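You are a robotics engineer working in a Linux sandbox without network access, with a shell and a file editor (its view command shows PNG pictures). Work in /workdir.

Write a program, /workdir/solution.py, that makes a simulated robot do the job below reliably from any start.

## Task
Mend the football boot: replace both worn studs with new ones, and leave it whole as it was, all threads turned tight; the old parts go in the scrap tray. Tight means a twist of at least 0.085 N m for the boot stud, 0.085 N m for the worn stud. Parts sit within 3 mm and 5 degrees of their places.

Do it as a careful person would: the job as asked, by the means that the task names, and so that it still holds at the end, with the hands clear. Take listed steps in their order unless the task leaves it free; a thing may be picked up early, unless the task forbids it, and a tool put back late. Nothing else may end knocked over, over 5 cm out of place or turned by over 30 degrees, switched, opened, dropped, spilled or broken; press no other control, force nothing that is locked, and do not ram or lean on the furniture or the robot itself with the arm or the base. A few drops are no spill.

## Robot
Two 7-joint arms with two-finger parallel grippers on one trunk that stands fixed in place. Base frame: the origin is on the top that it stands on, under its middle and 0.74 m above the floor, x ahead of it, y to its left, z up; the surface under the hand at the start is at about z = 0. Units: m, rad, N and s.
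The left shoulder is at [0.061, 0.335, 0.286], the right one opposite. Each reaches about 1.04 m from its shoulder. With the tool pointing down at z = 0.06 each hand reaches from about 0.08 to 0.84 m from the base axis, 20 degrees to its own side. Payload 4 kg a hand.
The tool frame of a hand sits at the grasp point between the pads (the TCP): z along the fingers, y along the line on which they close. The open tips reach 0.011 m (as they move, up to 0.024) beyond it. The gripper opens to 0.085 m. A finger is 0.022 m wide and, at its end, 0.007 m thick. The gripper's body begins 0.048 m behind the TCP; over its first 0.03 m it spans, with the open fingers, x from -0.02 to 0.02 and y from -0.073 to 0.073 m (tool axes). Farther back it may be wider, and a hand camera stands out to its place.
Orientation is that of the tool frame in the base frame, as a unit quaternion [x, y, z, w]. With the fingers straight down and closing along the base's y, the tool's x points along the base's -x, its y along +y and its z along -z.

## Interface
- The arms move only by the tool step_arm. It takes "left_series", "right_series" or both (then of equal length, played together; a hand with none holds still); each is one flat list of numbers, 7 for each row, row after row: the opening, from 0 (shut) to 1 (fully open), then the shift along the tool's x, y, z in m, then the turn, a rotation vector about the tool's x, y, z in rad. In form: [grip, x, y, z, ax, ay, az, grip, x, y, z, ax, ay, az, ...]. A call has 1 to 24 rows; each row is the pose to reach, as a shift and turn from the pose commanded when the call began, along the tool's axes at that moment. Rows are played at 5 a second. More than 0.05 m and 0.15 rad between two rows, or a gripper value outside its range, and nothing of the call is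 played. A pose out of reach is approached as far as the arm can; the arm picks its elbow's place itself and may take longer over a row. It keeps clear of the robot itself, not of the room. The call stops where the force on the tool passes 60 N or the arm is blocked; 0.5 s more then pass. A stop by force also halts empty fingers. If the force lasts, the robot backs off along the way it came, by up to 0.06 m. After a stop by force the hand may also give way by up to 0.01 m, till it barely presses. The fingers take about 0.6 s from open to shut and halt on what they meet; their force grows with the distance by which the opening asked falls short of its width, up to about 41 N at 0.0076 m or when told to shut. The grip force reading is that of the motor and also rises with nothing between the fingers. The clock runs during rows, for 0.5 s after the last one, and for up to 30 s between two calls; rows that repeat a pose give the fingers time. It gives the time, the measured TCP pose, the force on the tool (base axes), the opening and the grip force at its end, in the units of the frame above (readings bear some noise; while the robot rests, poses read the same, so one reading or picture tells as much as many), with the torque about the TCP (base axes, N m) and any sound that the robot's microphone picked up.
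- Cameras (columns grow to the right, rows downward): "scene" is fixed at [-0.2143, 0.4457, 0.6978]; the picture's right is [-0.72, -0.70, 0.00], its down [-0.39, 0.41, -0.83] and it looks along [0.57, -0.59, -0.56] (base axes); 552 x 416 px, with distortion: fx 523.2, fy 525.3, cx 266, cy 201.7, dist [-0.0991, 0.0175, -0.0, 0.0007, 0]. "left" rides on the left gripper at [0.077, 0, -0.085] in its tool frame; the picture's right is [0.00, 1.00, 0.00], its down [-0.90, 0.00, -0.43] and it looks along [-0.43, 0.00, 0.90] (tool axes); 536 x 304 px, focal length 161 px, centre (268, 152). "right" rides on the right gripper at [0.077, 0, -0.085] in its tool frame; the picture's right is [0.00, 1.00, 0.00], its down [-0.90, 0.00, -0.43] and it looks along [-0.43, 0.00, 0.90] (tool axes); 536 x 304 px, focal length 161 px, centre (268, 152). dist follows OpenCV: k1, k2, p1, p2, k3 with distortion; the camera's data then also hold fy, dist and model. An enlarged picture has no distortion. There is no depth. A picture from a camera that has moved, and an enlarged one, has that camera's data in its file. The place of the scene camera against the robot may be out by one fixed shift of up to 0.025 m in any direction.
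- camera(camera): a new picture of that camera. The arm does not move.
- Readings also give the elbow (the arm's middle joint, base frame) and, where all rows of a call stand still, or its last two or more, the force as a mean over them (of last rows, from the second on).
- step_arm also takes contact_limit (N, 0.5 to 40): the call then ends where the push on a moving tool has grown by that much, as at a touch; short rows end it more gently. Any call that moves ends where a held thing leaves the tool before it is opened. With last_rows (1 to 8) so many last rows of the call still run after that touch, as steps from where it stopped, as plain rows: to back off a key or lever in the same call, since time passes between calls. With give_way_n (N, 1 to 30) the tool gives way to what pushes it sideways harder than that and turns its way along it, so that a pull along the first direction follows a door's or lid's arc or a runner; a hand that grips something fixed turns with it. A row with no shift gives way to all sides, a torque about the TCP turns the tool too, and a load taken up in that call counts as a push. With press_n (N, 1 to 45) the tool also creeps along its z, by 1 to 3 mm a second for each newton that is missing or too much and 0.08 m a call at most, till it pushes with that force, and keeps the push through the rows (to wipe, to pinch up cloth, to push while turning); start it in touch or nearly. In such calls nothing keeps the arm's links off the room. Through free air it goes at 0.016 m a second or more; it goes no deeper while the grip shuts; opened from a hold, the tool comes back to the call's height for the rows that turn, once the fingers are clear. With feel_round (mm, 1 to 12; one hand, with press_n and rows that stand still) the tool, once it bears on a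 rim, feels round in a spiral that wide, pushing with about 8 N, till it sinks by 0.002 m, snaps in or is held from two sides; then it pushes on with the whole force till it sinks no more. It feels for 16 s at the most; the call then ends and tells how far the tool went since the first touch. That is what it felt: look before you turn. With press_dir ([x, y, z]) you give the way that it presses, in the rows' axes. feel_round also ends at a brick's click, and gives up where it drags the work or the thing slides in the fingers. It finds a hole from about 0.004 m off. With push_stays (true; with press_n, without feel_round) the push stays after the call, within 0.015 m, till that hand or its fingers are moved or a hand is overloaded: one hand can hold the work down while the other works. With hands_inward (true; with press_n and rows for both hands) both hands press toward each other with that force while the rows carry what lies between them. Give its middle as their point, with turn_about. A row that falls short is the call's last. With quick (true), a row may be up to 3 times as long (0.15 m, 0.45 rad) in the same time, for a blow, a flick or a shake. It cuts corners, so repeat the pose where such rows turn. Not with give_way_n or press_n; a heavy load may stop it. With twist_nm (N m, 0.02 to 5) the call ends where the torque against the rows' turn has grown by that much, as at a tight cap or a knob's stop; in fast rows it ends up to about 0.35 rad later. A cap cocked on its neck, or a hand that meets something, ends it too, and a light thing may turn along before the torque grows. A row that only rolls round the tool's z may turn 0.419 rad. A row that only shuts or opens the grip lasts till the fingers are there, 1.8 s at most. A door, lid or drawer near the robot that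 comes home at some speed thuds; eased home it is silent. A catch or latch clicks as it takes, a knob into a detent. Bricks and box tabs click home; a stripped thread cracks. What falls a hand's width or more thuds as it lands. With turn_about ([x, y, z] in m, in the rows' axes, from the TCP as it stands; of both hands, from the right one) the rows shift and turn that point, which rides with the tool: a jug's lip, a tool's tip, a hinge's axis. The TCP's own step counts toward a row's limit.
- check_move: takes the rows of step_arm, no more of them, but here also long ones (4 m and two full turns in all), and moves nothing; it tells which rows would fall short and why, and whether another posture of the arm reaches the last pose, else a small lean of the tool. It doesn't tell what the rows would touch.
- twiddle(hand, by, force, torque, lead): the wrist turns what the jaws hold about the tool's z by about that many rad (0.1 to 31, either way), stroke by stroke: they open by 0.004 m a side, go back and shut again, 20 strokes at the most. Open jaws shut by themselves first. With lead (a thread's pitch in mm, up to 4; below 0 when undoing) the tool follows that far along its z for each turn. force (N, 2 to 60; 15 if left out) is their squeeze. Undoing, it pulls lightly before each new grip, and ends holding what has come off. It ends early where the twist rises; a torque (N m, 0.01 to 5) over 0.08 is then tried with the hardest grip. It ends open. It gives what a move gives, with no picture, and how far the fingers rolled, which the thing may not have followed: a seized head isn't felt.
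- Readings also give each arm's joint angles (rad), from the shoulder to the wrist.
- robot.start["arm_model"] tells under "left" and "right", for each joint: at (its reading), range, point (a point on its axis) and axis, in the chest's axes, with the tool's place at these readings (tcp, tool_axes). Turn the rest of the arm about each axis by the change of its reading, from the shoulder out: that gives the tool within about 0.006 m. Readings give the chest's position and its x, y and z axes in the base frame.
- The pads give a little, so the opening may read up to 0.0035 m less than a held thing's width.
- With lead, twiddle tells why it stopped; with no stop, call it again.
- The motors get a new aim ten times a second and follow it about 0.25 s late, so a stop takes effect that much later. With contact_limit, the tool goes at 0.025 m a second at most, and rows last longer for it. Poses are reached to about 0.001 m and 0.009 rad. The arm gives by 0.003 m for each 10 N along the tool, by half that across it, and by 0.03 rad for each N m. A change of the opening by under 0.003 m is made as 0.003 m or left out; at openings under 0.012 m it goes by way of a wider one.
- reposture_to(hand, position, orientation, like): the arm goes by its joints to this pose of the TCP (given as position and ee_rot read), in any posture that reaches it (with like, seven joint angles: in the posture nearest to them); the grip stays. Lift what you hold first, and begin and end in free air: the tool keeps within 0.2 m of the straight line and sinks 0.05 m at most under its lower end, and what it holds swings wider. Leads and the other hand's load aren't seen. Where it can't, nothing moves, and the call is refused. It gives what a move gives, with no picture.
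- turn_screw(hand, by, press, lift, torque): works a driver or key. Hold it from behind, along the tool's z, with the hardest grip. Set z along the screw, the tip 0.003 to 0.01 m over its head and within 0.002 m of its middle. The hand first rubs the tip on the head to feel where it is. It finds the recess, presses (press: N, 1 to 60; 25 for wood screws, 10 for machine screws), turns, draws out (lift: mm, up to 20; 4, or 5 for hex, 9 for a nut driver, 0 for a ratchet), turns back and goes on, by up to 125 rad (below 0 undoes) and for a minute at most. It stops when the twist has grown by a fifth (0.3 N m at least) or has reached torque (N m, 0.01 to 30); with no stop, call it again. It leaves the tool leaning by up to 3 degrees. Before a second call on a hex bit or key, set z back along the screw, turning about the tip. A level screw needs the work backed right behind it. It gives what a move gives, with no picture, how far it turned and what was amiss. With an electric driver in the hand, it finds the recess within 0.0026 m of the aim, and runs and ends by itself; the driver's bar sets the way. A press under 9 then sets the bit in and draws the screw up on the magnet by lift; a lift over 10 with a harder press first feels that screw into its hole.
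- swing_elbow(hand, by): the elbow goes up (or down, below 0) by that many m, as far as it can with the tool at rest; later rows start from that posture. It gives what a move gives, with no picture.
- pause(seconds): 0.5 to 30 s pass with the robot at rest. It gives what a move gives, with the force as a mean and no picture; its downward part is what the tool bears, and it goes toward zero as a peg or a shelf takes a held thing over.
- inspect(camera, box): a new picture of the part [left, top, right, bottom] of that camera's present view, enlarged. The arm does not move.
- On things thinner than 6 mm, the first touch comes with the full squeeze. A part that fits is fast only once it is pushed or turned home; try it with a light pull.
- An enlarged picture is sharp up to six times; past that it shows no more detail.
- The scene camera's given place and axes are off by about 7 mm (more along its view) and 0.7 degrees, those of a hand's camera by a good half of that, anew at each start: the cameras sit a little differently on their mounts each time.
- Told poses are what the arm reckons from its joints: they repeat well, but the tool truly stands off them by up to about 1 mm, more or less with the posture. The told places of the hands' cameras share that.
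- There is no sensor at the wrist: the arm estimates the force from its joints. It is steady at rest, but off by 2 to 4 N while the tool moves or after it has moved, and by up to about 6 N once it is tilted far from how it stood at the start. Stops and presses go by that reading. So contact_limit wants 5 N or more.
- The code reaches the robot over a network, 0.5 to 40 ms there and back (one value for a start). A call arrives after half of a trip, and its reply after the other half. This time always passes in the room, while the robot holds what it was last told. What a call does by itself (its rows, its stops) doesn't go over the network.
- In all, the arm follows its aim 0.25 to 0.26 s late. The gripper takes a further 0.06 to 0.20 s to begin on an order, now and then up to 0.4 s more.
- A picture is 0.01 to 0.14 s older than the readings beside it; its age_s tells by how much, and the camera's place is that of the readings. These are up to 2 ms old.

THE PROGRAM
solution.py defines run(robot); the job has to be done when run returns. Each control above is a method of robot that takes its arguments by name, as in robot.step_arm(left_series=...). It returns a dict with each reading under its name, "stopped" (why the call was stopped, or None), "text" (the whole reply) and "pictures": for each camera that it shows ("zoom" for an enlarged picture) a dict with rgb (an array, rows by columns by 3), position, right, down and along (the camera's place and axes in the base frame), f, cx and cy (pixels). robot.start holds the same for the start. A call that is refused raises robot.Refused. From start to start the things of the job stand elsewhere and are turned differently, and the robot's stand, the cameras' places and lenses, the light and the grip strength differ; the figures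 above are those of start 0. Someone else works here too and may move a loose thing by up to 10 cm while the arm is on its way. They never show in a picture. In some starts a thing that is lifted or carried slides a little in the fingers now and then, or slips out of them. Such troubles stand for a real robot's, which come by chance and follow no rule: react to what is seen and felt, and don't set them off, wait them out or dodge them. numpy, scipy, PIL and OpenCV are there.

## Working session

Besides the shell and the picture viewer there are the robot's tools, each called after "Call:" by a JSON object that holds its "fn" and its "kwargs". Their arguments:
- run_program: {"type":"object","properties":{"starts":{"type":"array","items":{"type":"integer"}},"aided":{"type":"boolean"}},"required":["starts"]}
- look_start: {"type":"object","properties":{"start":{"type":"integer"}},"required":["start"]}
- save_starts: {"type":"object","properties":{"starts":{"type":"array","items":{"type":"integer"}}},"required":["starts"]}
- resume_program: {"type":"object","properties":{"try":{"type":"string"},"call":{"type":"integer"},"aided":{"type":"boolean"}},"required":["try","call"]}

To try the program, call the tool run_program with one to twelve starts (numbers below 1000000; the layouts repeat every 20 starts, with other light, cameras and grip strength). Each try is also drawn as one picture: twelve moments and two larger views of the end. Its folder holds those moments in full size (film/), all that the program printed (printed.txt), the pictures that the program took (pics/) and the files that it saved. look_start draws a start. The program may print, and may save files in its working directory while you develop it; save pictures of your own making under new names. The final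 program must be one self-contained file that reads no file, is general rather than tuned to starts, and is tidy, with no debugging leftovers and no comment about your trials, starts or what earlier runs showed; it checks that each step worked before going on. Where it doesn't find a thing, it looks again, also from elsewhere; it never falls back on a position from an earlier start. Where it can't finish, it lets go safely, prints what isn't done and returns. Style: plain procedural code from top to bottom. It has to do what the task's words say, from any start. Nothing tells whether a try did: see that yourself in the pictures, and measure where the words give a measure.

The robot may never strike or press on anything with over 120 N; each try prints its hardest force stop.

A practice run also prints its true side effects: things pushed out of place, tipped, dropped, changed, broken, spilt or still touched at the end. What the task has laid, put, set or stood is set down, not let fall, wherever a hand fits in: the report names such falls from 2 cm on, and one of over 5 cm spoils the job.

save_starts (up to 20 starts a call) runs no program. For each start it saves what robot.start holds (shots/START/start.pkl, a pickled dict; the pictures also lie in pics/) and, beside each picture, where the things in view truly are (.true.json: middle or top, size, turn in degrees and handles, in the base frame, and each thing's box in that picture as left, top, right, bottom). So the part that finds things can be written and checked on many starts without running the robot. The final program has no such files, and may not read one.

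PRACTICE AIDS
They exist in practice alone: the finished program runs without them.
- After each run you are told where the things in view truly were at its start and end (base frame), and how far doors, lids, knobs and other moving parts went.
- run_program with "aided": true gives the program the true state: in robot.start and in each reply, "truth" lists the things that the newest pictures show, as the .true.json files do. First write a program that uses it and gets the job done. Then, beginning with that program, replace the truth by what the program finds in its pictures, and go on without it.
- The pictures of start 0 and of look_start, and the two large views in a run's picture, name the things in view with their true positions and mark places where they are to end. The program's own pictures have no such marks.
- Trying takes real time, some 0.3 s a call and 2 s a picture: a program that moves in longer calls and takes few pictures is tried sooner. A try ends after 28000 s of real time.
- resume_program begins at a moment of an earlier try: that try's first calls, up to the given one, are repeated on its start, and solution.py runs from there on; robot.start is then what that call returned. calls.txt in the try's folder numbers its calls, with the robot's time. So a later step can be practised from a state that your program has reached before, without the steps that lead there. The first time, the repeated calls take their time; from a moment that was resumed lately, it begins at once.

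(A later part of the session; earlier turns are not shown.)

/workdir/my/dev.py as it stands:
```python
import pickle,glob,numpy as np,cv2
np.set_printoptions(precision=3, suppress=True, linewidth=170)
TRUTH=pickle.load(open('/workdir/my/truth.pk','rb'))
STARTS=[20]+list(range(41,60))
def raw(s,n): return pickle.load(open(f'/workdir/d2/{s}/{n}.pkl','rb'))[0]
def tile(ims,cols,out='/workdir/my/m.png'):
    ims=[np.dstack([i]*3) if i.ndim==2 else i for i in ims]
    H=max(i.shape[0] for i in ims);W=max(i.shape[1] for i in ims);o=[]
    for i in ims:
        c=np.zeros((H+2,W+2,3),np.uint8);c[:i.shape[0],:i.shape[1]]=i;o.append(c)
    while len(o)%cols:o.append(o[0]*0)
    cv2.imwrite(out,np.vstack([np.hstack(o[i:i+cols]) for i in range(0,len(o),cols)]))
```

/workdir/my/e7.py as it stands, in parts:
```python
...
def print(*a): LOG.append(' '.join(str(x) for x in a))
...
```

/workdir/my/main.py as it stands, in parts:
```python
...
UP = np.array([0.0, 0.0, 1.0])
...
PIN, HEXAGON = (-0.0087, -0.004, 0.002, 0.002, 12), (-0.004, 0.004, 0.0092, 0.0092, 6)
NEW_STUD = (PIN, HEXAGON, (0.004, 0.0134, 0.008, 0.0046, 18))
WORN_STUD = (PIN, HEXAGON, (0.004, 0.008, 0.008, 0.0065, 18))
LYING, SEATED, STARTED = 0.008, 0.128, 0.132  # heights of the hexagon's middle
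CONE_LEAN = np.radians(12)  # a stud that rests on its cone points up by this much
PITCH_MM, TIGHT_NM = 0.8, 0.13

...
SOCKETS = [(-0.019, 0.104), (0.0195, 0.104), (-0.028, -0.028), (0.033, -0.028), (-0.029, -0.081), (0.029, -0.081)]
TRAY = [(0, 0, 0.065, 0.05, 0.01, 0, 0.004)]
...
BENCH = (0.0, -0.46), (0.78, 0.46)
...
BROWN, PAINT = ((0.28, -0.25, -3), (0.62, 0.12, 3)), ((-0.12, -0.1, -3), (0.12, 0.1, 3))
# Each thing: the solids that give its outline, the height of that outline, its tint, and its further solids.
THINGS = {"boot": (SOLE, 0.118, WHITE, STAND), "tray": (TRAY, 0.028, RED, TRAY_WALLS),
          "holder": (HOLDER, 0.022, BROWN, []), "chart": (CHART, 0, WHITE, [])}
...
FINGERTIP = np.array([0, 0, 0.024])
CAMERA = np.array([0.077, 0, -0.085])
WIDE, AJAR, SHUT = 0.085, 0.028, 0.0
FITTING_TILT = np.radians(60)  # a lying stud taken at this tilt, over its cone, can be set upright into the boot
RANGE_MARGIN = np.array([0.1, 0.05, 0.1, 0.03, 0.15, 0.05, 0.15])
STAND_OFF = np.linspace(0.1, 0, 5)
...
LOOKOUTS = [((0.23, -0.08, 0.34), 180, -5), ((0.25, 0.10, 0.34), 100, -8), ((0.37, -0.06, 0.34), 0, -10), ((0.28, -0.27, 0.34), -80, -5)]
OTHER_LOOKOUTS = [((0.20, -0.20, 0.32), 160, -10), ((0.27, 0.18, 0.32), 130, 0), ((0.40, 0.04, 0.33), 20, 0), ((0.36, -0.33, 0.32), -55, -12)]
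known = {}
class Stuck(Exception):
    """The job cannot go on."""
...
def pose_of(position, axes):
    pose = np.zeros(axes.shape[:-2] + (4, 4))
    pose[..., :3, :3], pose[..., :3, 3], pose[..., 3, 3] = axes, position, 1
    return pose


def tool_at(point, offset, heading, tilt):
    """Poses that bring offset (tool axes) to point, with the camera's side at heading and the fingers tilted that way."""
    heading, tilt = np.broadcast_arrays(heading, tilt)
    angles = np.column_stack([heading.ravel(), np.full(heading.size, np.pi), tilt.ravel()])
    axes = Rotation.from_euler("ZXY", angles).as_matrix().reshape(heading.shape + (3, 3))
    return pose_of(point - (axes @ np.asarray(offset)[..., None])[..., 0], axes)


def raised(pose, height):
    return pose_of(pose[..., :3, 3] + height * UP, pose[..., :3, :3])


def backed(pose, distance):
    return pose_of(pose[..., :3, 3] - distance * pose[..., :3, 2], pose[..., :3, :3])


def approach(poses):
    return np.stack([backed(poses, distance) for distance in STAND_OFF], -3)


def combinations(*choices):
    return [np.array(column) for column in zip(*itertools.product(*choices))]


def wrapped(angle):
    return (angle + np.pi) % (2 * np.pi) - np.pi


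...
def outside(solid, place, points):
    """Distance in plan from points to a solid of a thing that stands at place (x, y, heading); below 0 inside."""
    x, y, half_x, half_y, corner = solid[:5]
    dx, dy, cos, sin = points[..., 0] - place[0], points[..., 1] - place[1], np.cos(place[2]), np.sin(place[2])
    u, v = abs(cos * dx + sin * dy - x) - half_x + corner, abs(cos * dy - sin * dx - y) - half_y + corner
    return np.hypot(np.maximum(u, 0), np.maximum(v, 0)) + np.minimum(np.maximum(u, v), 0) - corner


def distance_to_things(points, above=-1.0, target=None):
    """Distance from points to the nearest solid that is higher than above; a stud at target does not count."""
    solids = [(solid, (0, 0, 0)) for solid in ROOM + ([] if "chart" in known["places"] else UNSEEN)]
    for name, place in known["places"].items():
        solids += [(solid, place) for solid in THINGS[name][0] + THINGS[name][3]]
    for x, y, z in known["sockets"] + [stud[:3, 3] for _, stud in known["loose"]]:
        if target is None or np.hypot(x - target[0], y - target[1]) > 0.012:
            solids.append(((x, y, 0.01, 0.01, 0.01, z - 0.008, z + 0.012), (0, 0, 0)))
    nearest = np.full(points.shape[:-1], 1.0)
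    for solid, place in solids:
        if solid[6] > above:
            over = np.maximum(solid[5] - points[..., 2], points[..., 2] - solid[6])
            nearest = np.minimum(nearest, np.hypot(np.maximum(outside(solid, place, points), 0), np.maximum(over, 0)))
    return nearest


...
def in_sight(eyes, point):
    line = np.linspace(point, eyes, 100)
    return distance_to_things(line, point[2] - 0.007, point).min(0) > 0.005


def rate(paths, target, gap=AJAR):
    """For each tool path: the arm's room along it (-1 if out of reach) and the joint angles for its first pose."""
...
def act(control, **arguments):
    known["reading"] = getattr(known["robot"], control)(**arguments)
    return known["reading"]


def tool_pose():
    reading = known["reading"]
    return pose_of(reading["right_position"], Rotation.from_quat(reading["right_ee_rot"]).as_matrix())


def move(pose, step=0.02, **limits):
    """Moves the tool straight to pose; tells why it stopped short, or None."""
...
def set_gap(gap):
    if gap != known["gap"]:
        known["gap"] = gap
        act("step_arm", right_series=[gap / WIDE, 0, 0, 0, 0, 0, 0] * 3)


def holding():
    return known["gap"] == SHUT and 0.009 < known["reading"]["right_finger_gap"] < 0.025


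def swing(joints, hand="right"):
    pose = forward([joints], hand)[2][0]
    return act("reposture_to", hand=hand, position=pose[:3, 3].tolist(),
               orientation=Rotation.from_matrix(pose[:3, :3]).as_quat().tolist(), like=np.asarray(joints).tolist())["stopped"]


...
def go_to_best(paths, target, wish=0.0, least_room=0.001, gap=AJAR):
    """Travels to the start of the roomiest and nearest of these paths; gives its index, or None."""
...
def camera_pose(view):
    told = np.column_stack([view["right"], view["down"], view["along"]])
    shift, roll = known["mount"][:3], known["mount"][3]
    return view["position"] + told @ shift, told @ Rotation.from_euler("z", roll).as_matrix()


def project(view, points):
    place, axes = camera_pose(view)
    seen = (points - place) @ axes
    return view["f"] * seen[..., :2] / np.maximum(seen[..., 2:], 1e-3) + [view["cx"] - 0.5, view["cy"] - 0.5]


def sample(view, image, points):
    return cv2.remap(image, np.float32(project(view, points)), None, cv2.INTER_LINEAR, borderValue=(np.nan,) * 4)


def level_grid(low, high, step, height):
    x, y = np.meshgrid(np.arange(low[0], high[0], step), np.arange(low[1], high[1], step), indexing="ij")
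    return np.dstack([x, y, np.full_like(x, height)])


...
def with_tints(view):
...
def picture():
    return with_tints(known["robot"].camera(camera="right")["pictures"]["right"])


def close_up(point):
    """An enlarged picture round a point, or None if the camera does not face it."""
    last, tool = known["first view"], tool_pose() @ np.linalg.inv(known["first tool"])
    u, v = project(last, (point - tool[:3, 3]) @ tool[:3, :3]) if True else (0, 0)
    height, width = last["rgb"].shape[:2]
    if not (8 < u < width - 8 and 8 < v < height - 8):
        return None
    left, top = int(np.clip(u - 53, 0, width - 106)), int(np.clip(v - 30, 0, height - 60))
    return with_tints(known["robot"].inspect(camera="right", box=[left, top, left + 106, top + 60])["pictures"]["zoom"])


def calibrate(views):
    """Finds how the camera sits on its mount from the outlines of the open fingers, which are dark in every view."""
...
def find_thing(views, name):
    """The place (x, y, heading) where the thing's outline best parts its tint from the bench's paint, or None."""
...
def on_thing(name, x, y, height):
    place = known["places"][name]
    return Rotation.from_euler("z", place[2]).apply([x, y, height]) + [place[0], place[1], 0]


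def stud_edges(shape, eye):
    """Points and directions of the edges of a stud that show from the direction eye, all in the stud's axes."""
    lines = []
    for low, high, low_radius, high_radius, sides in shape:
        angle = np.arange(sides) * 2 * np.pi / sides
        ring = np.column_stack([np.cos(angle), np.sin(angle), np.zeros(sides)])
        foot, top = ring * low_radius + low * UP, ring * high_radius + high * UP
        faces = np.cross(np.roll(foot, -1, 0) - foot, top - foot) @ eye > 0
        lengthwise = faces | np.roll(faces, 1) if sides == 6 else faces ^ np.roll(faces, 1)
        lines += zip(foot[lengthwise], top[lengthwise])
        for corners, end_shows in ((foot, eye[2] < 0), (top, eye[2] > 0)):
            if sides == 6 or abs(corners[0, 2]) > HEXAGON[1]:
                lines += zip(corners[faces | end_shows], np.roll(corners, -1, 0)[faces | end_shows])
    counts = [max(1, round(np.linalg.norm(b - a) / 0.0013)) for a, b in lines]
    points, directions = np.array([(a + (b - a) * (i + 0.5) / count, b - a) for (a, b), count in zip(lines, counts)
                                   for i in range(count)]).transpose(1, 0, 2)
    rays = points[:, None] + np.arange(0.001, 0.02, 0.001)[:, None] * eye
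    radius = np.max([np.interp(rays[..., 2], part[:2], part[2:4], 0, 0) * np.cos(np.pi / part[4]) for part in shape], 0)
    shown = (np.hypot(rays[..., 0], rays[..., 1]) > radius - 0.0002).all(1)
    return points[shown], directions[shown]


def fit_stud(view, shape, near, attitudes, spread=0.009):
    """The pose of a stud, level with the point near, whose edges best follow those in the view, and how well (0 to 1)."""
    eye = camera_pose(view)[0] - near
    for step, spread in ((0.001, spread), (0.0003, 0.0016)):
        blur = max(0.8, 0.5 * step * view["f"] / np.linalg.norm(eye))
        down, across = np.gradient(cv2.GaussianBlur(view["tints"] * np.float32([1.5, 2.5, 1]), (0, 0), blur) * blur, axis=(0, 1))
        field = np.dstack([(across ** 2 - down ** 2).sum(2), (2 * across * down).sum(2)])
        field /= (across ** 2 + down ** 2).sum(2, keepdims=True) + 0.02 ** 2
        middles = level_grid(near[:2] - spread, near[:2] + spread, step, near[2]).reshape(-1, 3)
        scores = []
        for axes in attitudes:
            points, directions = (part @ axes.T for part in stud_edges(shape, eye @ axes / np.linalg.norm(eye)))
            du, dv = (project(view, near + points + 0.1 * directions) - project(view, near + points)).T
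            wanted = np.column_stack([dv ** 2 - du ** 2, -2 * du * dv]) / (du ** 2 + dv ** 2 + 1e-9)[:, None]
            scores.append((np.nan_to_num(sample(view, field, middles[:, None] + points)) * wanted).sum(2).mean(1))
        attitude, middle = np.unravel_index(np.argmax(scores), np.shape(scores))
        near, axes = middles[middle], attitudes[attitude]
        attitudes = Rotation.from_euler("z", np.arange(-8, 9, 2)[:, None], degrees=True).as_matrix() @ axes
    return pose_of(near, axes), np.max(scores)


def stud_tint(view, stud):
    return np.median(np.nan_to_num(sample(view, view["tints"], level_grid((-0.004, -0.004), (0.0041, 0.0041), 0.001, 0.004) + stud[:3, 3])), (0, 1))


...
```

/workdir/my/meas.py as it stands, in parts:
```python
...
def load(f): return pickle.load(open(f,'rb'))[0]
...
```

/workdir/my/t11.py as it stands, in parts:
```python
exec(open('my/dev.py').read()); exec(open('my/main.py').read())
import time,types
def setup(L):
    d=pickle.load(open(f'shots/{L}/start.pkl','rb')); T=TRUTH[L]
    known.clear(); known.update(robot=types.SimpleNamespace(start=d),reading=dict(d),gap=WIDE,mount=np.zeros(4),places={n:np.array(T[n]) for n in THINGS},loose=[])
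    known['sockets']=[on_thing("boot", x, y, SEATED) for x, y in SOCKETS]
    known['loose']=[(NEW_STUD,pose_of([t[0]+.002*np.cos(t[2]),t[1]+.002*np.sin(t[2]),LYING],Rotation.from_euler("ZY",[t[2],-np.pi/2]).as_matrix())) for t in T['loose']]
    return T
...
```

```bash
cd /workdir; head -c 1500 shots/11/pics/000_scene.true.json; echo; cat runs/006_start0/printed.txt | cut -c1-420 | head -30
```

```text
{"time_s": 0.0, "things": [{"name": "boot stud", "centre": [0.245, -0.109, 0.008], "size": [0.018, 0.016, 0.022], "yaw": 132.0, "tilt": 90, "foot_top_z": [0.0, 0.016], "box": [308, 336, 318, 350]}, {"name": "boot stud", "centre": [0.321, 0.104, 0.13], "size": [0.018, 0.016, 0.022], "yaw": 180.0, "tilt": 0, "foot_top_z": [0.119, 0.141], "box": [255, 196, 265, 209]}, {"name": "boot stud", "centre": [0.274, -0.028, 0.13], "size": [0.018, 0.016, 0.022], "yaw": 180.0, "tilt": 0, "foot_top_z": [0.119, 0.141], "box": [287, 247, 298, 261]}, {"name": "boot stud", "centre": [0.238, 0.058, 0.008], "size": [0.018, 0.016, 0.022], "yaw": -1.0, "tilt": 102, "foot_top_z": [-0.006, 0.022], "box": [237, 282, 249, 294]}, {"name": "boot stud", "centre": [0.273, -0.081, 0.13], "size": [0.018, 0.016, 0.022], "yaw": 180.0, "tilt": 0, "foot_top_z": [0.119, 0.141], "box": [310, 264, 322, 279]}, {"name": "boot stud", "centre": [0.331, -0.081, 0.13], "size": [0.018, 0.016, 0.022], "yaw": 180.0, "tilt": 0, "foot_top_z": [0.119, 0.141], "box": [336, 247, 348, 261]}, {"name": "worn stud", "centre": [0.283, 0.104, 0.127], "size": [0.018, 0.016, 0.017], "yaw": 180.0, "tilt": 0, "foot_top_z": [0.119, 0.136], "box": [239, 208, 249, 218]}, {"name": "worn stud", "centre": [0.335, -0.028, 0.127], "size": [0.018, 0.016, 0.017], "yaw": 180.0, "tilt": 0, "foot_top_z": [0.119, 0.136], "box": [314, 232, 325, 243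]}, {"name": "scrap tin", "top": [0.275, 0.245, 0.004], "size": [0.124, 0.094], "yaw": -90.0}, {"name": "st
move right [ 0.329  -0.12    0.3299] err mm [-1.   0.  -0.1] deg 0.20 gap 0.0296 0.0 F [-1.9, 0.9, 1.6] [-0.06, -0.47, 0.01] None []
move left [0.3303 0.25   0.4005] err mm [0.3 0.  0.5] deg 0.00 gap 0.0852 0.2 F [-0.4, -0.8, 0.3] [0.1, -0.12, 0.03] None []
dt 12.0
  > time: 15.4 | left_position: [0.331, 0.1195, 0.4197] | left_ee_rot: [0.599, 0.601, -0.373, 0.376] | left_force: [1.2, 1.7, -1.4] | left_torque: [-0.54, -0.07, -0.08] | left_finger_gap: 0.0852 | left_gripper_force: 0.2
a0 [-0.265, 0.007, -0.016, 2.068, -1.059, 1.55, -1.014] [0.0612, 0.336, 0.7071]
a1 {'position': array([0.3306, 0.2294, 0.3877]), 'right': array([1.    , 0.0045, 0.0032]), 'down': array([-0.0032, -0.0088,  1.    ]), 'along': array([ 0.0046, -1.    , -0.0088]), 'f': 250.9, 'cx': 269.6, 'cy': 127.8, 'age_s': 0.047, 'rgb': (304, 536, 3)}
move right [ 0.3306 -0.1198  0.3299] err mm [ 0.6  0.2 -0.1] deg 0.30 gap 0.0296 0.0 F [-0.3, -0.5, 0.8] [0.13, -0.13, 0.07] None []
a2 {'position': array([0.3305, 0.2294, 0.3879]), 'right': array([1.    , 0.0046, 0.004 ]), 'down': array([-0.004 , -0.0092,  1.    ]), 'along': array([ 0.0048, -1.    , -0.0092]), 'f': 250.9, 'cx': 269.6, 'cy': 127.8, 'age_s': 0.035, 'rgb': (304, 536, 3)}
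a3 {'position': array([0.3305, 0.2294, 0.3879]), 'right': array([1.    , 0.0046, 0.004 ]), 'down': array([-0.004 , -0.0092,  1.    ]), 'along': array([ 0.0048, -1.    , -0.0092]), 'f': 466.0, 'cx': 273.8, 'cy': 199.8, 'age_s': 0.045, 'rgb': (304, 536, 3)}
move right [ 0.3296 -0.2997  0.3007] err mm [-0.4  0.3  0.7] deg 0.26 gap 0.0852 0.0 F [-1.4, 0.1, 1.3] [-0.09, -0.36, -0.04] None []
move left [0.2997 0.3    0.3001] err mm [-0.3  0.   0.1] deg 0.19 gap 0.0852 0.1 F [1.7, 0.4, -1.2] [-0.3, -0.14, -0.11] None []
move left [0.2999 0.3006 0.1104] err mm [-0.1  0.6  0.4] deg 0.25 gap 0.0852 0.0 F [2.6, 0.7, -1.4] [-0.28, 0.07, -0.14] None []
b0 [-0.682, 0.864, 0.166, 2.199, -0.794, 1.265, 0.028] [0.306, 0.5369, 0.558]
b1 {'position': array([0.3   , 0.4105, 0.0786]), 'right': array([ 1.    , -0.0013, -0.0021]), 'down': array([ 0.002 , -0.0103,  0.9999]), 'along': array([-0.0013, -0.9999, -0.0103]), 'f': 407.7, 'cx': 268.0, 'cy': 162.1, 'age_s': 0.049, 'rgb': (304, 536, 3)}
move left [0.2994 0.3502 0.3006] err mm [-0.6  0.2  0.6] deg 0.28 gap 0.0852 0.1 F [0.6, 0.3, -0.1] [-0.01, 0.16, 0.07] None []
move right [ 0.3005 -0.2996  0.3007] err mm [0.5 0.4 0.7] deg 1.67 gap 0.0852 0.0 F [-0.8, -0.6, 1.4] [-0.11, -0.24, 0.11] None []
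move right [ 0.2998 -0.299   0.2915] err mm [ -0.2   1.  181.5] deg 1.67 gap 0.0852 0.0 F [-1.3, -0.6, 1.6] [-0.24, -0.27, 0.03] None []
b2 [-0.796, 1.977, -3.058, 2.122, 0.803, 1.883, 3.067] [0.318, -0.6191, 0.12]
Traceback (most recent call last):
  File "solution.py", line 80, in run
    sh('right','b2'); zoom('right',[0.3,-0.1,0.07],'b3',80)
                      ~~~~^^^^^^^^^^^^^^^^^^^^^^^^^^^^^^^^^
  File "solution.py", line 43, in zoom
    r = S['robot'].inspect(camera=h, box=[int(u-w), int(v-w*0.75), int(u+w), int(v+w*0.75)])
```

```bash
cd /workdir; cat > my/t14.py <<'E'
__name__='x'; exec(open('my/t11.py').read())
def resting_height(points, highest):
    height = np.zeros(points.shape[:-1])
    for name, place in known["places"].items():
        for solid in THINGS[name][0] + THINGS[name][3]:
            if solid[6] <= highest:
                height = np.where(outside(solid, place, points) < 0, np.maximum(height, solid[6]), height)
    return height
def spots2(view):
    grid = level_grid(*BENCH, 0.002, LYING); grid[...,2]+=resting_height(grid,0.025)
    tints=np.nan_to_num(sample(view, view["tints"], grid))
    around=(cv2.medianBlur(np.uint8(np.clip(tints*80+128,0,255)),21)-128.)/80
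    inner=cv2.GaussianBlur(tints,(0,0),1.5)
    odd=cv2.GaussianBlur(np.linalg.norm((inner-around)*[1,2,.3],axis=2),(0,0),1.5)
    peaks=(odd==cv2.dilate(odd,np.ones((9,9))))&(odd>.1)&(project(view, grid)[..., 1] < 175)
    o=np.argsort(-odd[peaks]); eye=camera_pose(view)[0]
    return [(p,v,t) for p,v,t in zip(grid[peaks][o],odd[peaks][o],inner[peaks][o]) if in_sight(eye,p)]
if __name__=='x' and 'run14' not in globals():
  M=pickle.load(open('my/mounts2.pk','rb'))
  for s in STARTS:
    T=setup(s%20); m=np.array(M[s]); known['mount']=np.array([*m[:3],m[5]]); out=[]
    V=[with_tints(raw(s,f'v{i}_0')) for i in range(4)]
    S=[spots2(v) for v in V]; loose=known['loose']; known['loose']=[]
    for _,st in loose:
        o=[]
        for sp in S:
            k=[i for i,(p,v,t) in enumerate(sp) if np.linalg.norm(p-st[:3,3])<.01]
            o.append('%2d/%2d %.2f'%(k[0],len(sp),sp[k[0]][1]) if k else '    -     ')
            if k: tt=sp[k[0]][2]
        out.append(' '.join(o)+' '+str(tt.round(2)))
    print(s,' | '.join(out))
E
python my/t14.py
```

```text
20  1/36 0.38  1/29 0.44  0/34 0.44  1/23 0.37 [0.16 0.2  0.25] |     -          -       2/34 0.31  0/23 0.60 [0.16 0.34 0.66]
41  0/37 0.62     -       0/31 0.43  0/24 0.28 [0.17 0.16 0.07] |  1/37 0.43  1/32 0.46     -          -      [0.16 0.25 0.54]
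42  4/39 0.28     -       0/35 0.37  0/31 0.51 [0.18 0.27 0.56] |  0/39 0.53     -          -       1/31 0.49 [0.2  0.26 0.57]
43  1/38 0.43  2/28 0.41     -          -      [0.16 0.28 0.64] |  4/38 0.36     -          -       0/28 0.40 [0.19 0.24 0.23]
44  3/37 0.32  0/26 0.48  2/37 0.30  0/32 0.39 [0.15 0.27 0.47] |  0/37 0.49     -          -       1/32 0.27 [ 0.18  0.18 -0.21]
45  0/45 0.52  0/24 0.49     -          -      [0.16 0.3  0.44] |  1/45 0.48     -       0/40 0.40  0/30 0.34 [0.21 0.17 0.02]
46  2/47 0.36     -       0/47 0.44  0/25 0.38 [0.21 0.22 0.15] |  0/47 0.44  0/33 0.45     -          -      [0.19 0.25 0.35]
47  0/34 0.48     -       0/37 0.42  0/24 0.43 [0.18 0.24 0.38] |  1/34 0.44  2/22 0.33     -       1/24 0.30 [0.16 0.24 0.46]
48  0/31 0.44  0/18 0.34     -          -      [0.17 0.21 0.05] |  1/31 0.40     -       0/21 0.43  0/21 0.40 [0.17 0.26 0.26]
49  1/34 0.47     -       0/39 0.46  0/28 0.54 [0.15 0.28 0.3 ] |  0/34 0.48  1/33 0.31     -          -      [0.18 0.24 0.15]
50  1/37 0.31  0/33 0.62  1/46 0.44  0/26 0.30 [ 0.15  0.16 -0.06] |     -       1/33 0.42  0/46 0.57     -      [0.15 0.32 0.77]
51  3/40 0.34  0/32 0.46     -       0/32 0.35 [0.19 0.21 0.06] |  2/40 0.34  5/32 0.25     -          -      [0.16 0.22 0.15]
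52  1/38 0.40     -       0/36 0.51  1/28 0.29 [ 0.19  0.17 -0.01] |  0/38 0.44     -       4/36 0.25  0/28 0.45 [0.18 0.25 0.36]
53  0/41 0.49     -       0/36 0.39  0/28 0.46 [0.16 0.25 0.39] |  2/41 0.36  0/33 0.33     -       1/28 0.40 [0.16 0.24 0.27]
54  0/35 0.42  0/35 0.37     -          -      [0.18 0.24 0.27] |     -       1/35 0.37  0/39 0.47     -      [0.19 0.25 0.2 ]
55  1/39 0.33     -       1/34 0.44  0/29 0.42 [0.2  0.23 0.4 ] |  0/39 0.42     -       0/34 0.49  1/29 0.34 [ 0.17  0.17 -0.04]
56  1/43 0.36     -       0/43 0.41  1/39 0.41 [0.2  0.24 0.35] |  4/43 0.33  0/36 0.48     -       0/39 0.52 [0.17 0.29 0.52]
57  1/37 0.53     -       1/25 0.39  0/23 0.52 [0.18 0.26 0.69] |  0/37 0.53     -       0/25 0.54  1/23 0.39 [0.2  0.19 0.04]
58     -          -       1/40 0.36  1/34 0.33 [0.16 0.19 0.06] |  0/33 0.47     -       2/40 0.34  0/34 0.45 [0.17 0.26 0.34]
59  2/39 0.42  0/24 0.42     -          -      [0.16 0.3  0.54] |  0/39 0.50     -       1/34 0.36  0/28 0.37 [ 0.15  0.23 -0.01]
```

```bash
cd /workdir; cp my/main.py my/main_v1.py; python - <<'E'
s=open('my/main.py').read()
def sub(a,b,cnt=1):
    global s
    assert s.count(a)>=1,a
    s=s.replace(a,b)
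def between(a,b,new):
    global s
    i=s.index(a); j=s.index(b,i) if b else len(s)
    s=s[:i]+new+s[j:]
between('NEW_STUD = (PIN','PITCH_MM,','''STUD_PARTS = {"new": (PIN, HEXAGON, (0.004, 0.0134, 0.008, 0.0046, 18)), "worn": (PIN, HEXAGON, (0.004, 0.008, 0.008, 0.0065, 18))}
LYING, SEATED, STARTED = 0.008, 0.128, 0.132  # heights of the hexagon's middle
LEANS = np.radians([0, 12, -52, 90])  # how far the pin points up when a stud rests on its hexagon, cone, pin or tip
''')
sub('''# Each thing: the solids''','''STUD_TINTS = {"new": (0.2, 0.27), "worn": (0.46, 0.02)}
# Each thing: the solids''')
sub('''FITTING_TILT = np.radians(60)  # a lying stud taken at this tilt, over its cone, can be set upright into the boot
''','''# A lying stud taken over its cone, at this point of the tool and this angle to its axis, can be set upright into the boot.
FITTING_POINT, FITTING_TILT = (-0.0046, 0, 0.0215), np.radians(-30)
''')
sub('''[stud[:3, 3] for _, stud in known["loose"]]''','''[stud[:3, 3] for studs in known["loose"].values() for stud in studs]''')
sub('''def tool_pose():
    reading = known["reading"]
''','''def tool_pose(reading=None):
    reading = reading or known["reading"]
''')
between('    last, tool = known["first view"]','    if not (8 < u','''    start = known["robot"].start
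    u, v = project(start["pictures"]["right"], (tool_pose(start) @ np.linalg.inv(tool_pose()) @ [*point, 1])[:3])
    height, width = start["pictures"]["right"]["rgb"].shape[:2]
''')
sub('''def combinations(*choices):''','''def stud_at(middle, heading, lean=0):
    """Poses of a stud whose pin points towards heading, and upwards by lean."""
    heading, lean = np.broadcast_arrays(heading, lean)
    angles = np.column_stack([heading.ravel(), -lean.ravel() - np.pi / 2])
    return pose_of(middle, Rotation.from_euler("ZY", angles).as_matrix().reshape(heading.shape + (3, 3)))


def combinations(*choices):''')
sub('def stud_edges(shape, eye):','def stud_edges(parts, eye):')
sub('high_radius, sides in shape:','high_radius, sides in parts:')
sub('for part in shape], 0)','for part in parts], 0)')
sub('def fit_stud(view, shape, near, attitudes, spread=0.009):','def fit_stud(view, kind, near, attitudes):')
sub('((0.001, spread), (0.0003, 0.0016))','((0.001, 0.01), (0.0003, 0.0016))')
sub('stud_edges(shape, eye @','stud_edges(STUD_PARTS[kind], eye @')
between('def stud_tint(view',None,'''def likeness(tints, kind):
    """How well these tints suit a stud of this kind, from 0 to 1."""
    return np.exp(-((tints[..., :2] - STUD_TINTS[kind]) ** 2).sum(-1) / 0.2 ** 2)


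def likeness_at(view, point, kind):
    tints = sample(view, view["tints"], point + level_grid((-0.004, -0.004), (0.0041, 0.0041), 0.001, 0.004))
    return np.nan_to_num(likeness(tints, kind)).mean()


def stud_near(point, kind, upright=False):
    """Looks closely for a stud of this kind at about this point; gives its pose, or None."""
    view = close_up(point)
    if view is None:
        return None
    attitudes = combinations(np.radians(np.arange(0, 60 if upright else 360, 10)), [-np.pi / 2] if upright else LEANS)
    stud, score = fit_stud(view, kind, point, stud_at(point, *attitudes)[:, :3, :3])
    likest = max(STUD_TINTS, key=lambda kind: likeness_at(view, stud[:3, 3], kind))
    return stud if score > 0.33 and likest == kind else None


def stud_spots(view, kind, highest):
    """Points where something small and tinted like a stud rests on the bench or on a top up to highest, the plainest first."""
    grid = level_grid(*BENCH, 0.002, LYING)
    for name, place in known["places"].items():
        for solid in THINGS[name][0] + THINGS[name][3]:
            if solid[6] < highest:
                grid[..., 2] = np.maximum(grid[..., 2], (outside(solid, place, grid) < 0) * solid[6] + LYING)
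    tints = np.nan_to_num(sample(view, view["tints"], grid))
    around = (cv2.medianBlur(np.uint8(np.clip(tints * 80 + 128, 0, 255)), 21) - 128.0) / 80
    tints = cv2.GaussianBlur(tints, (0, 0), 1.5)
    plain = cv2.GaussianBlur(np.linalg.norm((tints - around) * [1, 2, 0.3], axis=2) * likeness(tints, kind), (0, 0), 1.5)
    peaks = (plain == cv2.dilate(plain, np.ones((7, 7)))) & (plain > 0.08)
    spots = grid[peaks][np.argsort(-plain[peaks])]
    return [spot for spot in spots if in_sight(camera_pose(view)[0], spot) and not near_any(spot, known["sockets"])]


def near_any(point, others):
    return any(np.linalg.norm(point - other) < 0.012 for other in others)


def note_studs(view, kind, highest=0.025):
    """Adds the loose studs of this kind that show from here to the known ones."""
    for spot in stud_spots(view, kind, highest)[:5]:
        middles = [stud[:3, 3] for stud in known["loose"][kind]]
        stud = None if near_any(spot, middles) else stud_near(spot, kind)
        if stud is not None and not near_any(stud[:3, 3], middles):
            known["loose"][kind].append(stud)


def survey(lookouts, kind=None, highest=0.025):
    """Looks over the bench from all round and notes where the things stand and where studs of this kind lie."""
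    set_gap(SHUT if holding() else WIDE)
    if kind:
        known["loose"][kind] = []
    views = []
    for point, heading, tilt in lookouts:
        if go_to_best(tool_at(point, np.zeros(3), np.radians([[heading]]), np.radians(tilt)), None) is not None:
            views.append(picture())
            if kind:
                note_studs(views[-1], kind, highest)
    if not views:
        raise Stuck("the arm finds no way to look over the bench")
    if not known["sockets"]:
        calibrate(views)
    for name in THINGS:
        place = None if name == "boot" and known["sockets"] else find_thing(views, name)
        if place is not None:
            known["places"][name] = place
    return views


def in_tray(stud):
    return outside(TRAY[0], known["places"]["tray"], stud[:3, 3]) < 0


# ---------------------------------------------------------------- handling

def pointing(stud):
    """The heading of a loose stud's pin."""
    return np.arctan2(-stud[0, 1], stud[1, 1])


def fitting_grasp(stud):
    return stud @ tool_at(np.zeros(3), FITTING_POINT, 0, FITTING_TILT)


def grasps(stud, kind):
    """Tool poses that take a loose stud, the one for fitting first, and how much room (m) each is worth."""
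    turn, tilt, shift = combinations(np.radians(np.arange(0, 360, 15)), np.radians(np.arange(-50, 51, 5)), (0, -0.005, 0.005))
    ahead, higher = 0.01 * np.sin(tilt) + shift, 0.002 + 0.011 * abs(np.sin(tilt)) - LYING
    offset = FINGERTIP - np.column_stack([ahead * np.cos(tilt) + higher * np.sin(tilt), 0.002 * np.sin(turn),
                                          ahead * np.sin(tilt) - higher * np.cos(tilt)])
    poses = np.concatenate([[fitting_grasp(stud)], tool_at(stud[:3, 3], offset, pointing(stud) + turn, tilt)])
    wish = -0.003 * abs(np.sin(turn)) - 0.005 * abs(np.sin(2 * turn)) - 0.002 * abs(tilt) - 0.3 * abs(shift)
    return poses, np.append(0.013 if kind == "new" else -0.01, wish)


def take(stud, kind):
    """Takes a loose stud, for fitting if there is room, and notes how it is held. Tells whether it is in the hand."""
    set_gap(AJAR)
    for _ in range(4):
        poses, wish = grasps(stud, kind)
        seen = in_sight((backed(poses, STAND_OFF[0]) @ [*CAMERA, 1])[:, :3], stud[:3, 3])
        failed = sum((abs(poses - pose) * [1, 1, 1, 10]).max((1, 2)) < 0.4 for pose in known["failed"])
        best = go_to_best(approach(poses), stud[:3, 3], wish + 0.006 * seen - 0.01 * failed, -0.004)
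        if best is None:
            return False
        stud = stud_near(stud[:3, 3], kind) if seen[best] else stud
        if stud is None:
            return False
        grasp = grasps(stud, kind)[0][best]
        if abs(grasp - poses[best]).max() < 0.2:
            break
    else:
        return False
    move(backed(grasp, STAND_OFF[0]))
    if not move(backed(grasp, 0.03), contact_limit=10) and not move(raised(grasp, 0.004), 0.003, contact_limit=8):
        move(grasp, 0.001, contact_limit=7)
        set_gap(SHUT)
    known["held"], known["fitting"] = np.linalg.inv(tool_pose()) @ stud, best == 0
    known["held"][1, 3] = 0
    known["loose"][kind] = [other for other in known["loose"][kind] if not near_any(stud[:3, 3], [other[:3, 3]])]
    back_off(grasp)
    if not holding():
        known["failed"].append(grasp)
    return holding()


def back_off(pose):
    move(backed(raised(pose, 0.004), 0.003))
    move(backed(pose, STAND_OFF[0]), contact_limit=20)


def set_down(pose):
    """From the start of the approach to pose, lowers the stud till it touches, lets go and backs off."""
    if not move(raised(pose, 0.008), 0.005, contact_limit=10):
        move(raised(pose, -0.01), 0.001, contact_limit=6)
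    set_gap(AJAR)
    back_off(pose)


def lay_in_the_open():
    """Lays the held stud where there is room to take it for fitting; gives the point where it should lie."""
    spots = level_grid((0.12, -0.42), (0.56, 0.36), 0.03, LYING).reshape(-1, 3)
    spot, heading = combinations(spots[distance_to_things(spots, 0) > 0.045], np.radians(np.arange(0, 360, 15)))
    askew = np.stack([backed(fitting_grasp(stud_at(spot, heading + turn)), 0.05) for turn in (-0.15, 0.15)], 1)
    space = rate(np.concatenate([approach(fitting_grasp(stud_at(spot, heading))), askew], 1), spot[0])[0]
    choice, lean = combinations(np.flatnonzero(space > min(0.01, space.max() - 0.003)), np.radians([0, 30, 60]))
    poses = stud_at(spot[choice], heading[choice], lean) @ np.linalg.inv(known["held"])
    way = np.linalg.norm(spot[choice] - tool_pose()[:3, 3], axis=1)
    best = go_to_best(approach(poses), spot[0], np.minimum(space[choice], 0.015) - 0.03 * lean - 0.01 * way, 0.005)
    if best is None:
        raise Stuck("there is no room on the bench to lay a stud down")
    if holding():
        set_down(poses[best])
    return spot[choice[best]]


def fetch(kind, wanted):
    """Finds a loose stud of this kind that is wanted and takes it; a new one is laid down and taken again till it is held for fitting."""
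    for lookouts, highest in ((LOOKOUTS, 0.025), (OTHER_LOOKOUTS, 0.025), (LOOKOUTS, 0.12), (OTHER_LOOKOUTS, 0.12)) * 2:
        survey(lookouts, kind, highest)
        if kind == "worn" and sum(map(in_tray, known["loose"][kind])) >= known["removed"]:
            return False
        for stud in sorted(filter(wanted, known["loose"][kind]), key=lambda stud: -distance_to_things(stud[:3, 3], 0, stud[:3, 3])):
            for _ in range(4):
                if stud is None or not take(stud, kind):
                    break
                if kind == "worn" or known["fitting"]:
                    return True
                stud = stud_near(lay_in_the_open(), kind)
    raise Stuck(f"no loose {kind} stud can be found and taken")


def grip_on(socket, kind, height):
    """Sets the open fingers round a stud of this kind that stands in a socket; tells whether one stands there."""
    set_gap(AJAR)
    middle, offset = np.array([*socket[:2], height]), FINGERTIP - 0.0025 * UP
    headings = np.radians(np.arange(0, 360, 15))
    grips = tool_at(middle, offset, headings, 0)
    best = go_to_best(np.stack([raised(grips, lift) for lift in (0.05, 0.02, 0)], 1), middle)
    if best is None:
        raise Stuck("the hand cannot get over a socket of the boot")
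    stud = stud_near(middle, kind, upright=True)
    if stud is None:
        return False
    if kind == "worn":
        socket[:2] = stud[:2, 3]
    grip = tool_at(stud[:3, 3], offset, headings[best], 0)
    move(raised(grip, 0.02))
    move(raised(grip, 0.003), 0.004, contact_limit=8)
    move(grip, 0.001, contact_limit=8)
    known["held"] = np.linalg.inv(tool_pose()) @ stud
    return True


def unscrew(force):
    """Turns the stud between the fingers out of its socket and lifts it off; tells whether it is in the hand."""
    for _ in range(5):
        if "come off" in (act("twiddle", hand="right", by=-20, force=force, lead=-PITCH_MM * 1.15)["stopped"] or ""):
            known["gap"] = SHUT
            break
    move(raised(tool_pose(), 0.05), 0.004, contact_limit=15)
    return holding()


def scrap():
    """Sets the held stud down in the tray and looks what lies there."""
    for _ in range(4):
        spots = [on_thing("tray", x, y, 0.013) for x in (-0.022, 0, 0.022) for y in (0, -0.012, 0.012)]
        spot, heading, tilt = combinations(spots, np.radians(np.arange(0, 360, 30)), np.radians([0, 20, -20, 40]))
        poses = tool_at(spot, known["held"][:3, 3], heading, tilt)
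        best = go_to_best(approach(poses), spots[0] + UP * 0.001, -0.005 * abs(tilt) + 0.05 * np.linalg.norm(spot - spots[3], axis=1))
        if not holding():
            return
        place = None if best is None else find_thing([picture()], "tray")
        if place is None:
            survey(LOOKOUTS)
        elif np.linalg.norm(place[:2] - known["places"]["tray"][:2]) < 0.012:
            set_down(poses[best])
            return note_studs(picture(), "worn")
        else:
            known["places"]["tray"] = place
    raise Stuck("the hand cannot get to the scrap tray")


def discard(socket):
    """Takes the worn stud out of a socket and into the tray; tells whether that socket held one."""
    if not grip_on(socket, "worn", SEATED):
        return False
    known["removed"] += 1
    held = unscrew(30)
    for _ in range(5):
        if held or grip_on(socket, "worn", SEATED) and unscrew(45) or fetch("worn", lambda stud: not in_tray(stud)):
            scrap()
        if sum(map(in_tray, known["loose"]["worn"])) >= known["removed"]:
            return True
        held = False
    raise Stuck("a worn stud does not get into the tray")


def start_thread(socket):
    """Sets the held stud into a socket and turns it till a pull shows that its thread has caught; lets go only then."""
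    middle, headings, turn = np.array([*socket[:2], STARTED]), np.radians(np.arange(0, 360, 10)), np.radians(50)

    def seat(heading, shift=0):
        return stud_at(middle + shift, heading, -np.pi / 2) @ np.linalg.inv(known["held"])

    best = go_to_best(np.stack([seat(headings, 0.04 * UP), seat(headings), seat(headings - turn / 2), seat(headings - turn)], 1), middle)
    if best is None:
        raise Stuck("the hand cannot bring a new stud to its socket")
    heading = headings[best]
    for ahead, aside in ((0, 0), (0.003, 0), (-0.003, 0), (0, 0.003), (0, -0.003), (0.006, 0), (-0.006, 0)):
        if not holding():
            break
        shift = Rotation.from_euler("z", heading).apply([ahead, aside, 0])
        move(seat(heading, shift + 0.009 * UP), 0.005, contact_limit=8)
        move(seat(heading, shift + 0.005 * UP))
        move(seat(heading, shift - 0.008 * UP), 0.001, contact_limit=7)
        down = -tool_pose()[2, :3]
        series = [float(value) for row in range(11) for value in (0, 0, 0, 0, *down * turn * max(0, row - 2) / 8)]
        act("step_arm", right_series=series, turn_about=known["held"][:3, 3].tolist(), press_n=6, press_dir=down.tolist())
        if move(raised(tool_pose(), 0.008), 0.001, contact_limit=12) and holding():
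            set_gap(AJAR)
            break
    move(raised(tool_pose(), 0.04))
    return not holding()


def tighten():
    """Turns the stud between the fingers till it is tight; tells whether it went in by its whole thread."""
    turned = 0
    for _ in range(6):
        reply = act("twiddle", hand="right", by=31, force=15, lead=PITCH_MM, torque=TIGHT_NM)
        turned += reply["fingers rolled"]
        if "torque" in (reply["stopped"] or "") and reply["fingers rolled"] < 1.5:
            return turned > 24
    return False


def renew(socket):
    """Screws a new stud into an empty socket."""
    for _ in range(5):
        fetch("new", lambda stud: True)
        if start_thread(socket) and grip_on(socket, "new", STARTED):
            if tighten():
                move(raised(tool_pose(), 0.05))
                return
            unscrew(30)
        if holding():
            lay_in_the_open()
    raise Stuck("a new stud does not take in its socket")


def mend():
    swing([0, -0.2, 0, 0.9, 0, 0.9, known["reading"]["left_joint angles"][6]], "left")
    move(raised(tool_pose(), max(0, 0.38 - tool_pose()[2, 3])))
    for lookouts in (LOOKOUTS, OTHER_LOOKOUTS, LOOKOUTS):
        views = survey(lookouts)
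        if {"boot", "tray"} <= set(known["places"]):
            break
    else:
        raise Stuck("the boot and the scrap tray cannot be found")
    known["sockets"] = [on_thing("boot", x, y, SEATED) for x, y in SOCKETS]
    empty = []
    for socket in sorted(known["sockets"], key=lambda socket: -sum(likeness_at(view, socket, "worn") for view in views)):
        if len(empty) < 2 and discard(socket):
            empty.append(socket)
    for socket in empty:
        renew(socket)
    if len(empty) < 2:
        raise Stuck("a worn stud cannot be found on the boot")


def run(robot):
    known.clear()
    known.update(robot=robot, reading=robot.start, gap=WIDE, mount=np.zeros(4), places={}, sockets=[],
                 loose={"new": [], "worn": []}, failed=[], removed=0)
    try:
        mend()
    except (Stuck, robot.Refused) as trouble:
        print("Not done:", trouble)
    move(raised(tool_pose(), 0.1), contact_limit=15)
''')
open('my/main.py','w').write(s)
E
cat > my/off.py <<'E'
exec(open('/workdir/my/dev.py').read()); exec(open('/workdir/my/main.py').read())
import time,types
def setup(L):
    d=pickle.load(open(f'/workdir/shots/{L}/start.pkl','rb')); T=TRUTH[L]
    known.clear(); known.update(robot=types.SimpleNamespace(start=d),reading=dict(d),gap=WIDE,mount=np.zeros(4),places={n:np.array(T[n]) for n in THINGS},loose={'new':[],'worn':[]},failed=[],removed=0)
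    known['sockets']=[on_thing("boot", x, y, SEATED) for x, y in SOCKETS]
    known['loose']['new']=[stud_at(np.array([t[0]+.002*np.cos(t[2]),t[1]+.002*np.sin(t[2]),LYING]),t[2]) for t in T['loose']]
    return T
M=pickle.load(open('/workdir/my/mounts2.pk','rb'))
def setup_seen(s):
    T=setup(s%20); m=np.array(M[s]); known['mount']=np.array([*m[:3],m[5]]); return T
E
cat > my/t15.py <<'E'
exec(open('my/off.py').read())
import os
for s in STARTS:
    T=setup_seen(s); loose=known['loose']['new']; known['loose']['new']=[]
    V=[with_tints(raw(s,f'v{i}_0')) for i in range(4)]
    known['places']['boot']=find_thing(V,'boot'); known['sockets']=[on_thing("boot", x, y, SEATED) for x, y in SOCKETS]
    lk=[sum(likeness_at(v,k,'worn') for v in V) for k in known['sockets']]
    S=[stud_spots(v,'new',0.025) for v in V]; o=[]
    for st in loose:
        o.append(''.join(([str(i) for i,p in enumerate(sp) if np.linalg.norm(p-st[:3,3])<.01] or ['-'])[0] for sp in S))
    z=[]
    for k,st in enumerate(loose):
        for i in range(4):
            if os.path.exists(f'd2/{s}/s{k}_{i}.pkl') and o[k][i]!='-':
                v=with_tints(raw(s,f's{k}_{i}')); t0=time.time()
                att=combinations(np.radians(np.arange(0,360,10)),LEANS)
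                f,sc=fit_stud(v,'new',st[:3,3],stud_at(st[:3,3],*att)[:,:3,:3])
                z.append('%.2f/%.0f/%.0f'%(sc,np.degrees(wrapped(pointing(f)-pointing(st))),np.degrees(np.arcsin(-f[2,2]))))
        z.append('|')
    print(s,np.round(lk,1),[len(x) for x in S],o,' '.join(z))
print(time.time()-t0)
E
python my/t15.py
```

```text
20 [2.4 0.1 0.1 2.7 0.1 0.1] [10, 9, 8, 15] ['1011', '--30'] 0.52/-2/-0 0.45/80/-52 0.49/0/-0 0.49/2/-0 | 0.50/2/-0 0.51/0/-0 |
41 [2.8 0.2 0.2 2.9 0.2 0.2] [4, 2, 5, 9] ['0-01', '10-0'] 0.64/-3/-0 0.63/1/-0 0.56/1/-0 | 0.53/2/-0 0.51/2/-0 0.44/146/-52 |
42 [3.7 0.3 0.2 3.7 0.2 0.3] [4, 5, 5, 6] ['3310', '00-1'] 0.40/1/-0 0.62/-1/-0 0.61/1/-0 0.49/-115/-52 | 0.61/1/-0 0.52/1/-0 0.57/-1/-0 |
43 [3.8 0.2 0.2 3.8 0.2 0.2] [7, 8, 6, 5] ['02-0', '30-1'] 0.52/-0/-0 0.49/-14/-52 0.61/-0/-0 | 0.59/-1/-0 0.48/-5/-0 0.47/3/-52 |
44 [3.8 0.2 0.2 3.7 0.2 0.2] [6, 6, 4, 10] ['3120', '00-1'] 0.60/0/-0 0.56/98/-52 0.59/-2/-0 0.51/0/-0 | 0.57/-0/-0 0.49/-0/-0 0.42/84/90 |
45 [3.6 0.3 0.2 3.8 0.3 0.2] [10, 4, 7, 10] ['01-0', '1001'] 0.59/-2/-0 0.61/-2/-0 0.48/148/-52 | 0.61/-1/-0 0.43/69/-52 0.55/-1/-0 0.56/1/-0 |
46 [2.8 0.4 0.3 3.4 0.3 0.3] [8, 6, 5, 10] ['2-01', '00-0'] 0.56/-1/-0 0.50/-3/-0 0.48/17/-52 | 0.45/-7/-52 0.39/157/-52 0.56/3/-0 |
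47 [3.7 0.3 0.2 3.6 0.2 0.2] [6, 6, 5, 13] ['0000', '13-1'] 0.50/-30/-52 0.45/-50/-52 0.64/0/-0 0.49/-2/-0 | 0.64/-1/-0 0.59/1/-0 0.42/107/-52 |
48 [3.7 0.2 0.2 3.3 0.2 0.2] [5, 5, 7, 3] ['03-0', '1101'] 0.54/0/-0 0.58/0/-0 0.48/150/-52 | 0.52/-1/-0 0.49/-1/-0 0.55/1/-0 0.51/-1/-0 |
49 [3.8 0.2 0.2 3.6 0.1 0.2] [6, 5, 5, 4] ['1-00', '02-1'] 0.57/-1/-0 0.59/1/-0 0.51/1/-0 | 0.61/-1/-0 0.58/1/-0 0.45/3/-0 |
50 [3.4 0.1 0.1 3.5 0.2 0.2] [8, 12, 7, 8] ['2011', '-100'] 0.51/-1/-0 0.42/99/-52 0.63/5/-0 0.52/1/-0 | 0.43/-10/-52 0.57/2/-0 0.44/104/-52 |
51 [3.9 0.2 0.2 3.8 0.2 0.1] [7, 5, 6, 3] ['30-0', '24--'] 0.38/158/-52 0.54/88/-52 0.53/-0/-0 | 0.57/19/12 0.64/23/12 |
52 [3.7 0.3 0.3 3.5 0.2 0.2] [7, 4, 4, 8] ['1-01', '0--0'] 0.59/0/-0 0.65/0/-0 0.56/0/-0 | 0.60/-1/-0 0.54/-1/-0 |
53 [3.6 0.2 0.2 3.7 0.2 0.2] [7, 5, 6, 10] ['0-10', '20-1'] 0.52/-1/-0 0.50/-1/12 0.49/1/-0 | 0.59/1/-0 0.50/-1/-0 0.46/-1/-0 |
54 [3.8 0.2 0.2 3.8 0.2 0.2] [6, 8, 7, 6] ['00-0', '-202'] 0.61/-2/-0 0.57/-2/-0 0.44/-2/-0 | 0.59/1/-0 0.59/3/-0 0.34/-137/-52 |
55 [3.8 0.2 0.3 3.8 0.2 0.3] [6, 3, 9, 2] ['2-10', '0001'] 0.43/-28/-52 0.56/2/-0 0.49/2/-0 | 0.53/2/-0 0.49/4/-0 0.55/-0/-0 0.53/2/-0 |
56 [3.1 0.3 0.2 3.3 0.2 0.2] [7, 8, 6, 13] ['2011', '31-0'] 0.63/-1/-0 0.49/109/-52 0.50/17/-52 0.53/1/-0 | 0.57/-1/-0 0.48/99/-52 0.47/-61/-52 |
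57 [3.5 0.2 0.2 3.6 0.2 0.2] [5, 4, 8, 2] ['0210', '1001'] 0.56/-1/-0 0.46/1/-0 0.52/3/12 0.54/-1/-0 | 0.58/0/-0 0.41/-2/-0 0.59/2/-0 0.52/0/-0 |
58 [2.3 0.2 0.2 2.6 0.2 0.2] [6, 6, 8, 7] ['--11', '0-20'] 0.53/2/12 0.51/0/-0 | 0.55/0/-0 0.53/2/-0 0.53/-2/-0 |
59 [3.3 0.2 0.2 3.4 0.2 0.2] [7, 3, 6, 6] ['20--', '0-20'] 0.53/-1/-0 0.57/-1/-0 | 0.60/1/-0 0.53/5/-0 0.55/-1/-0 |
0.5944459438323975
```

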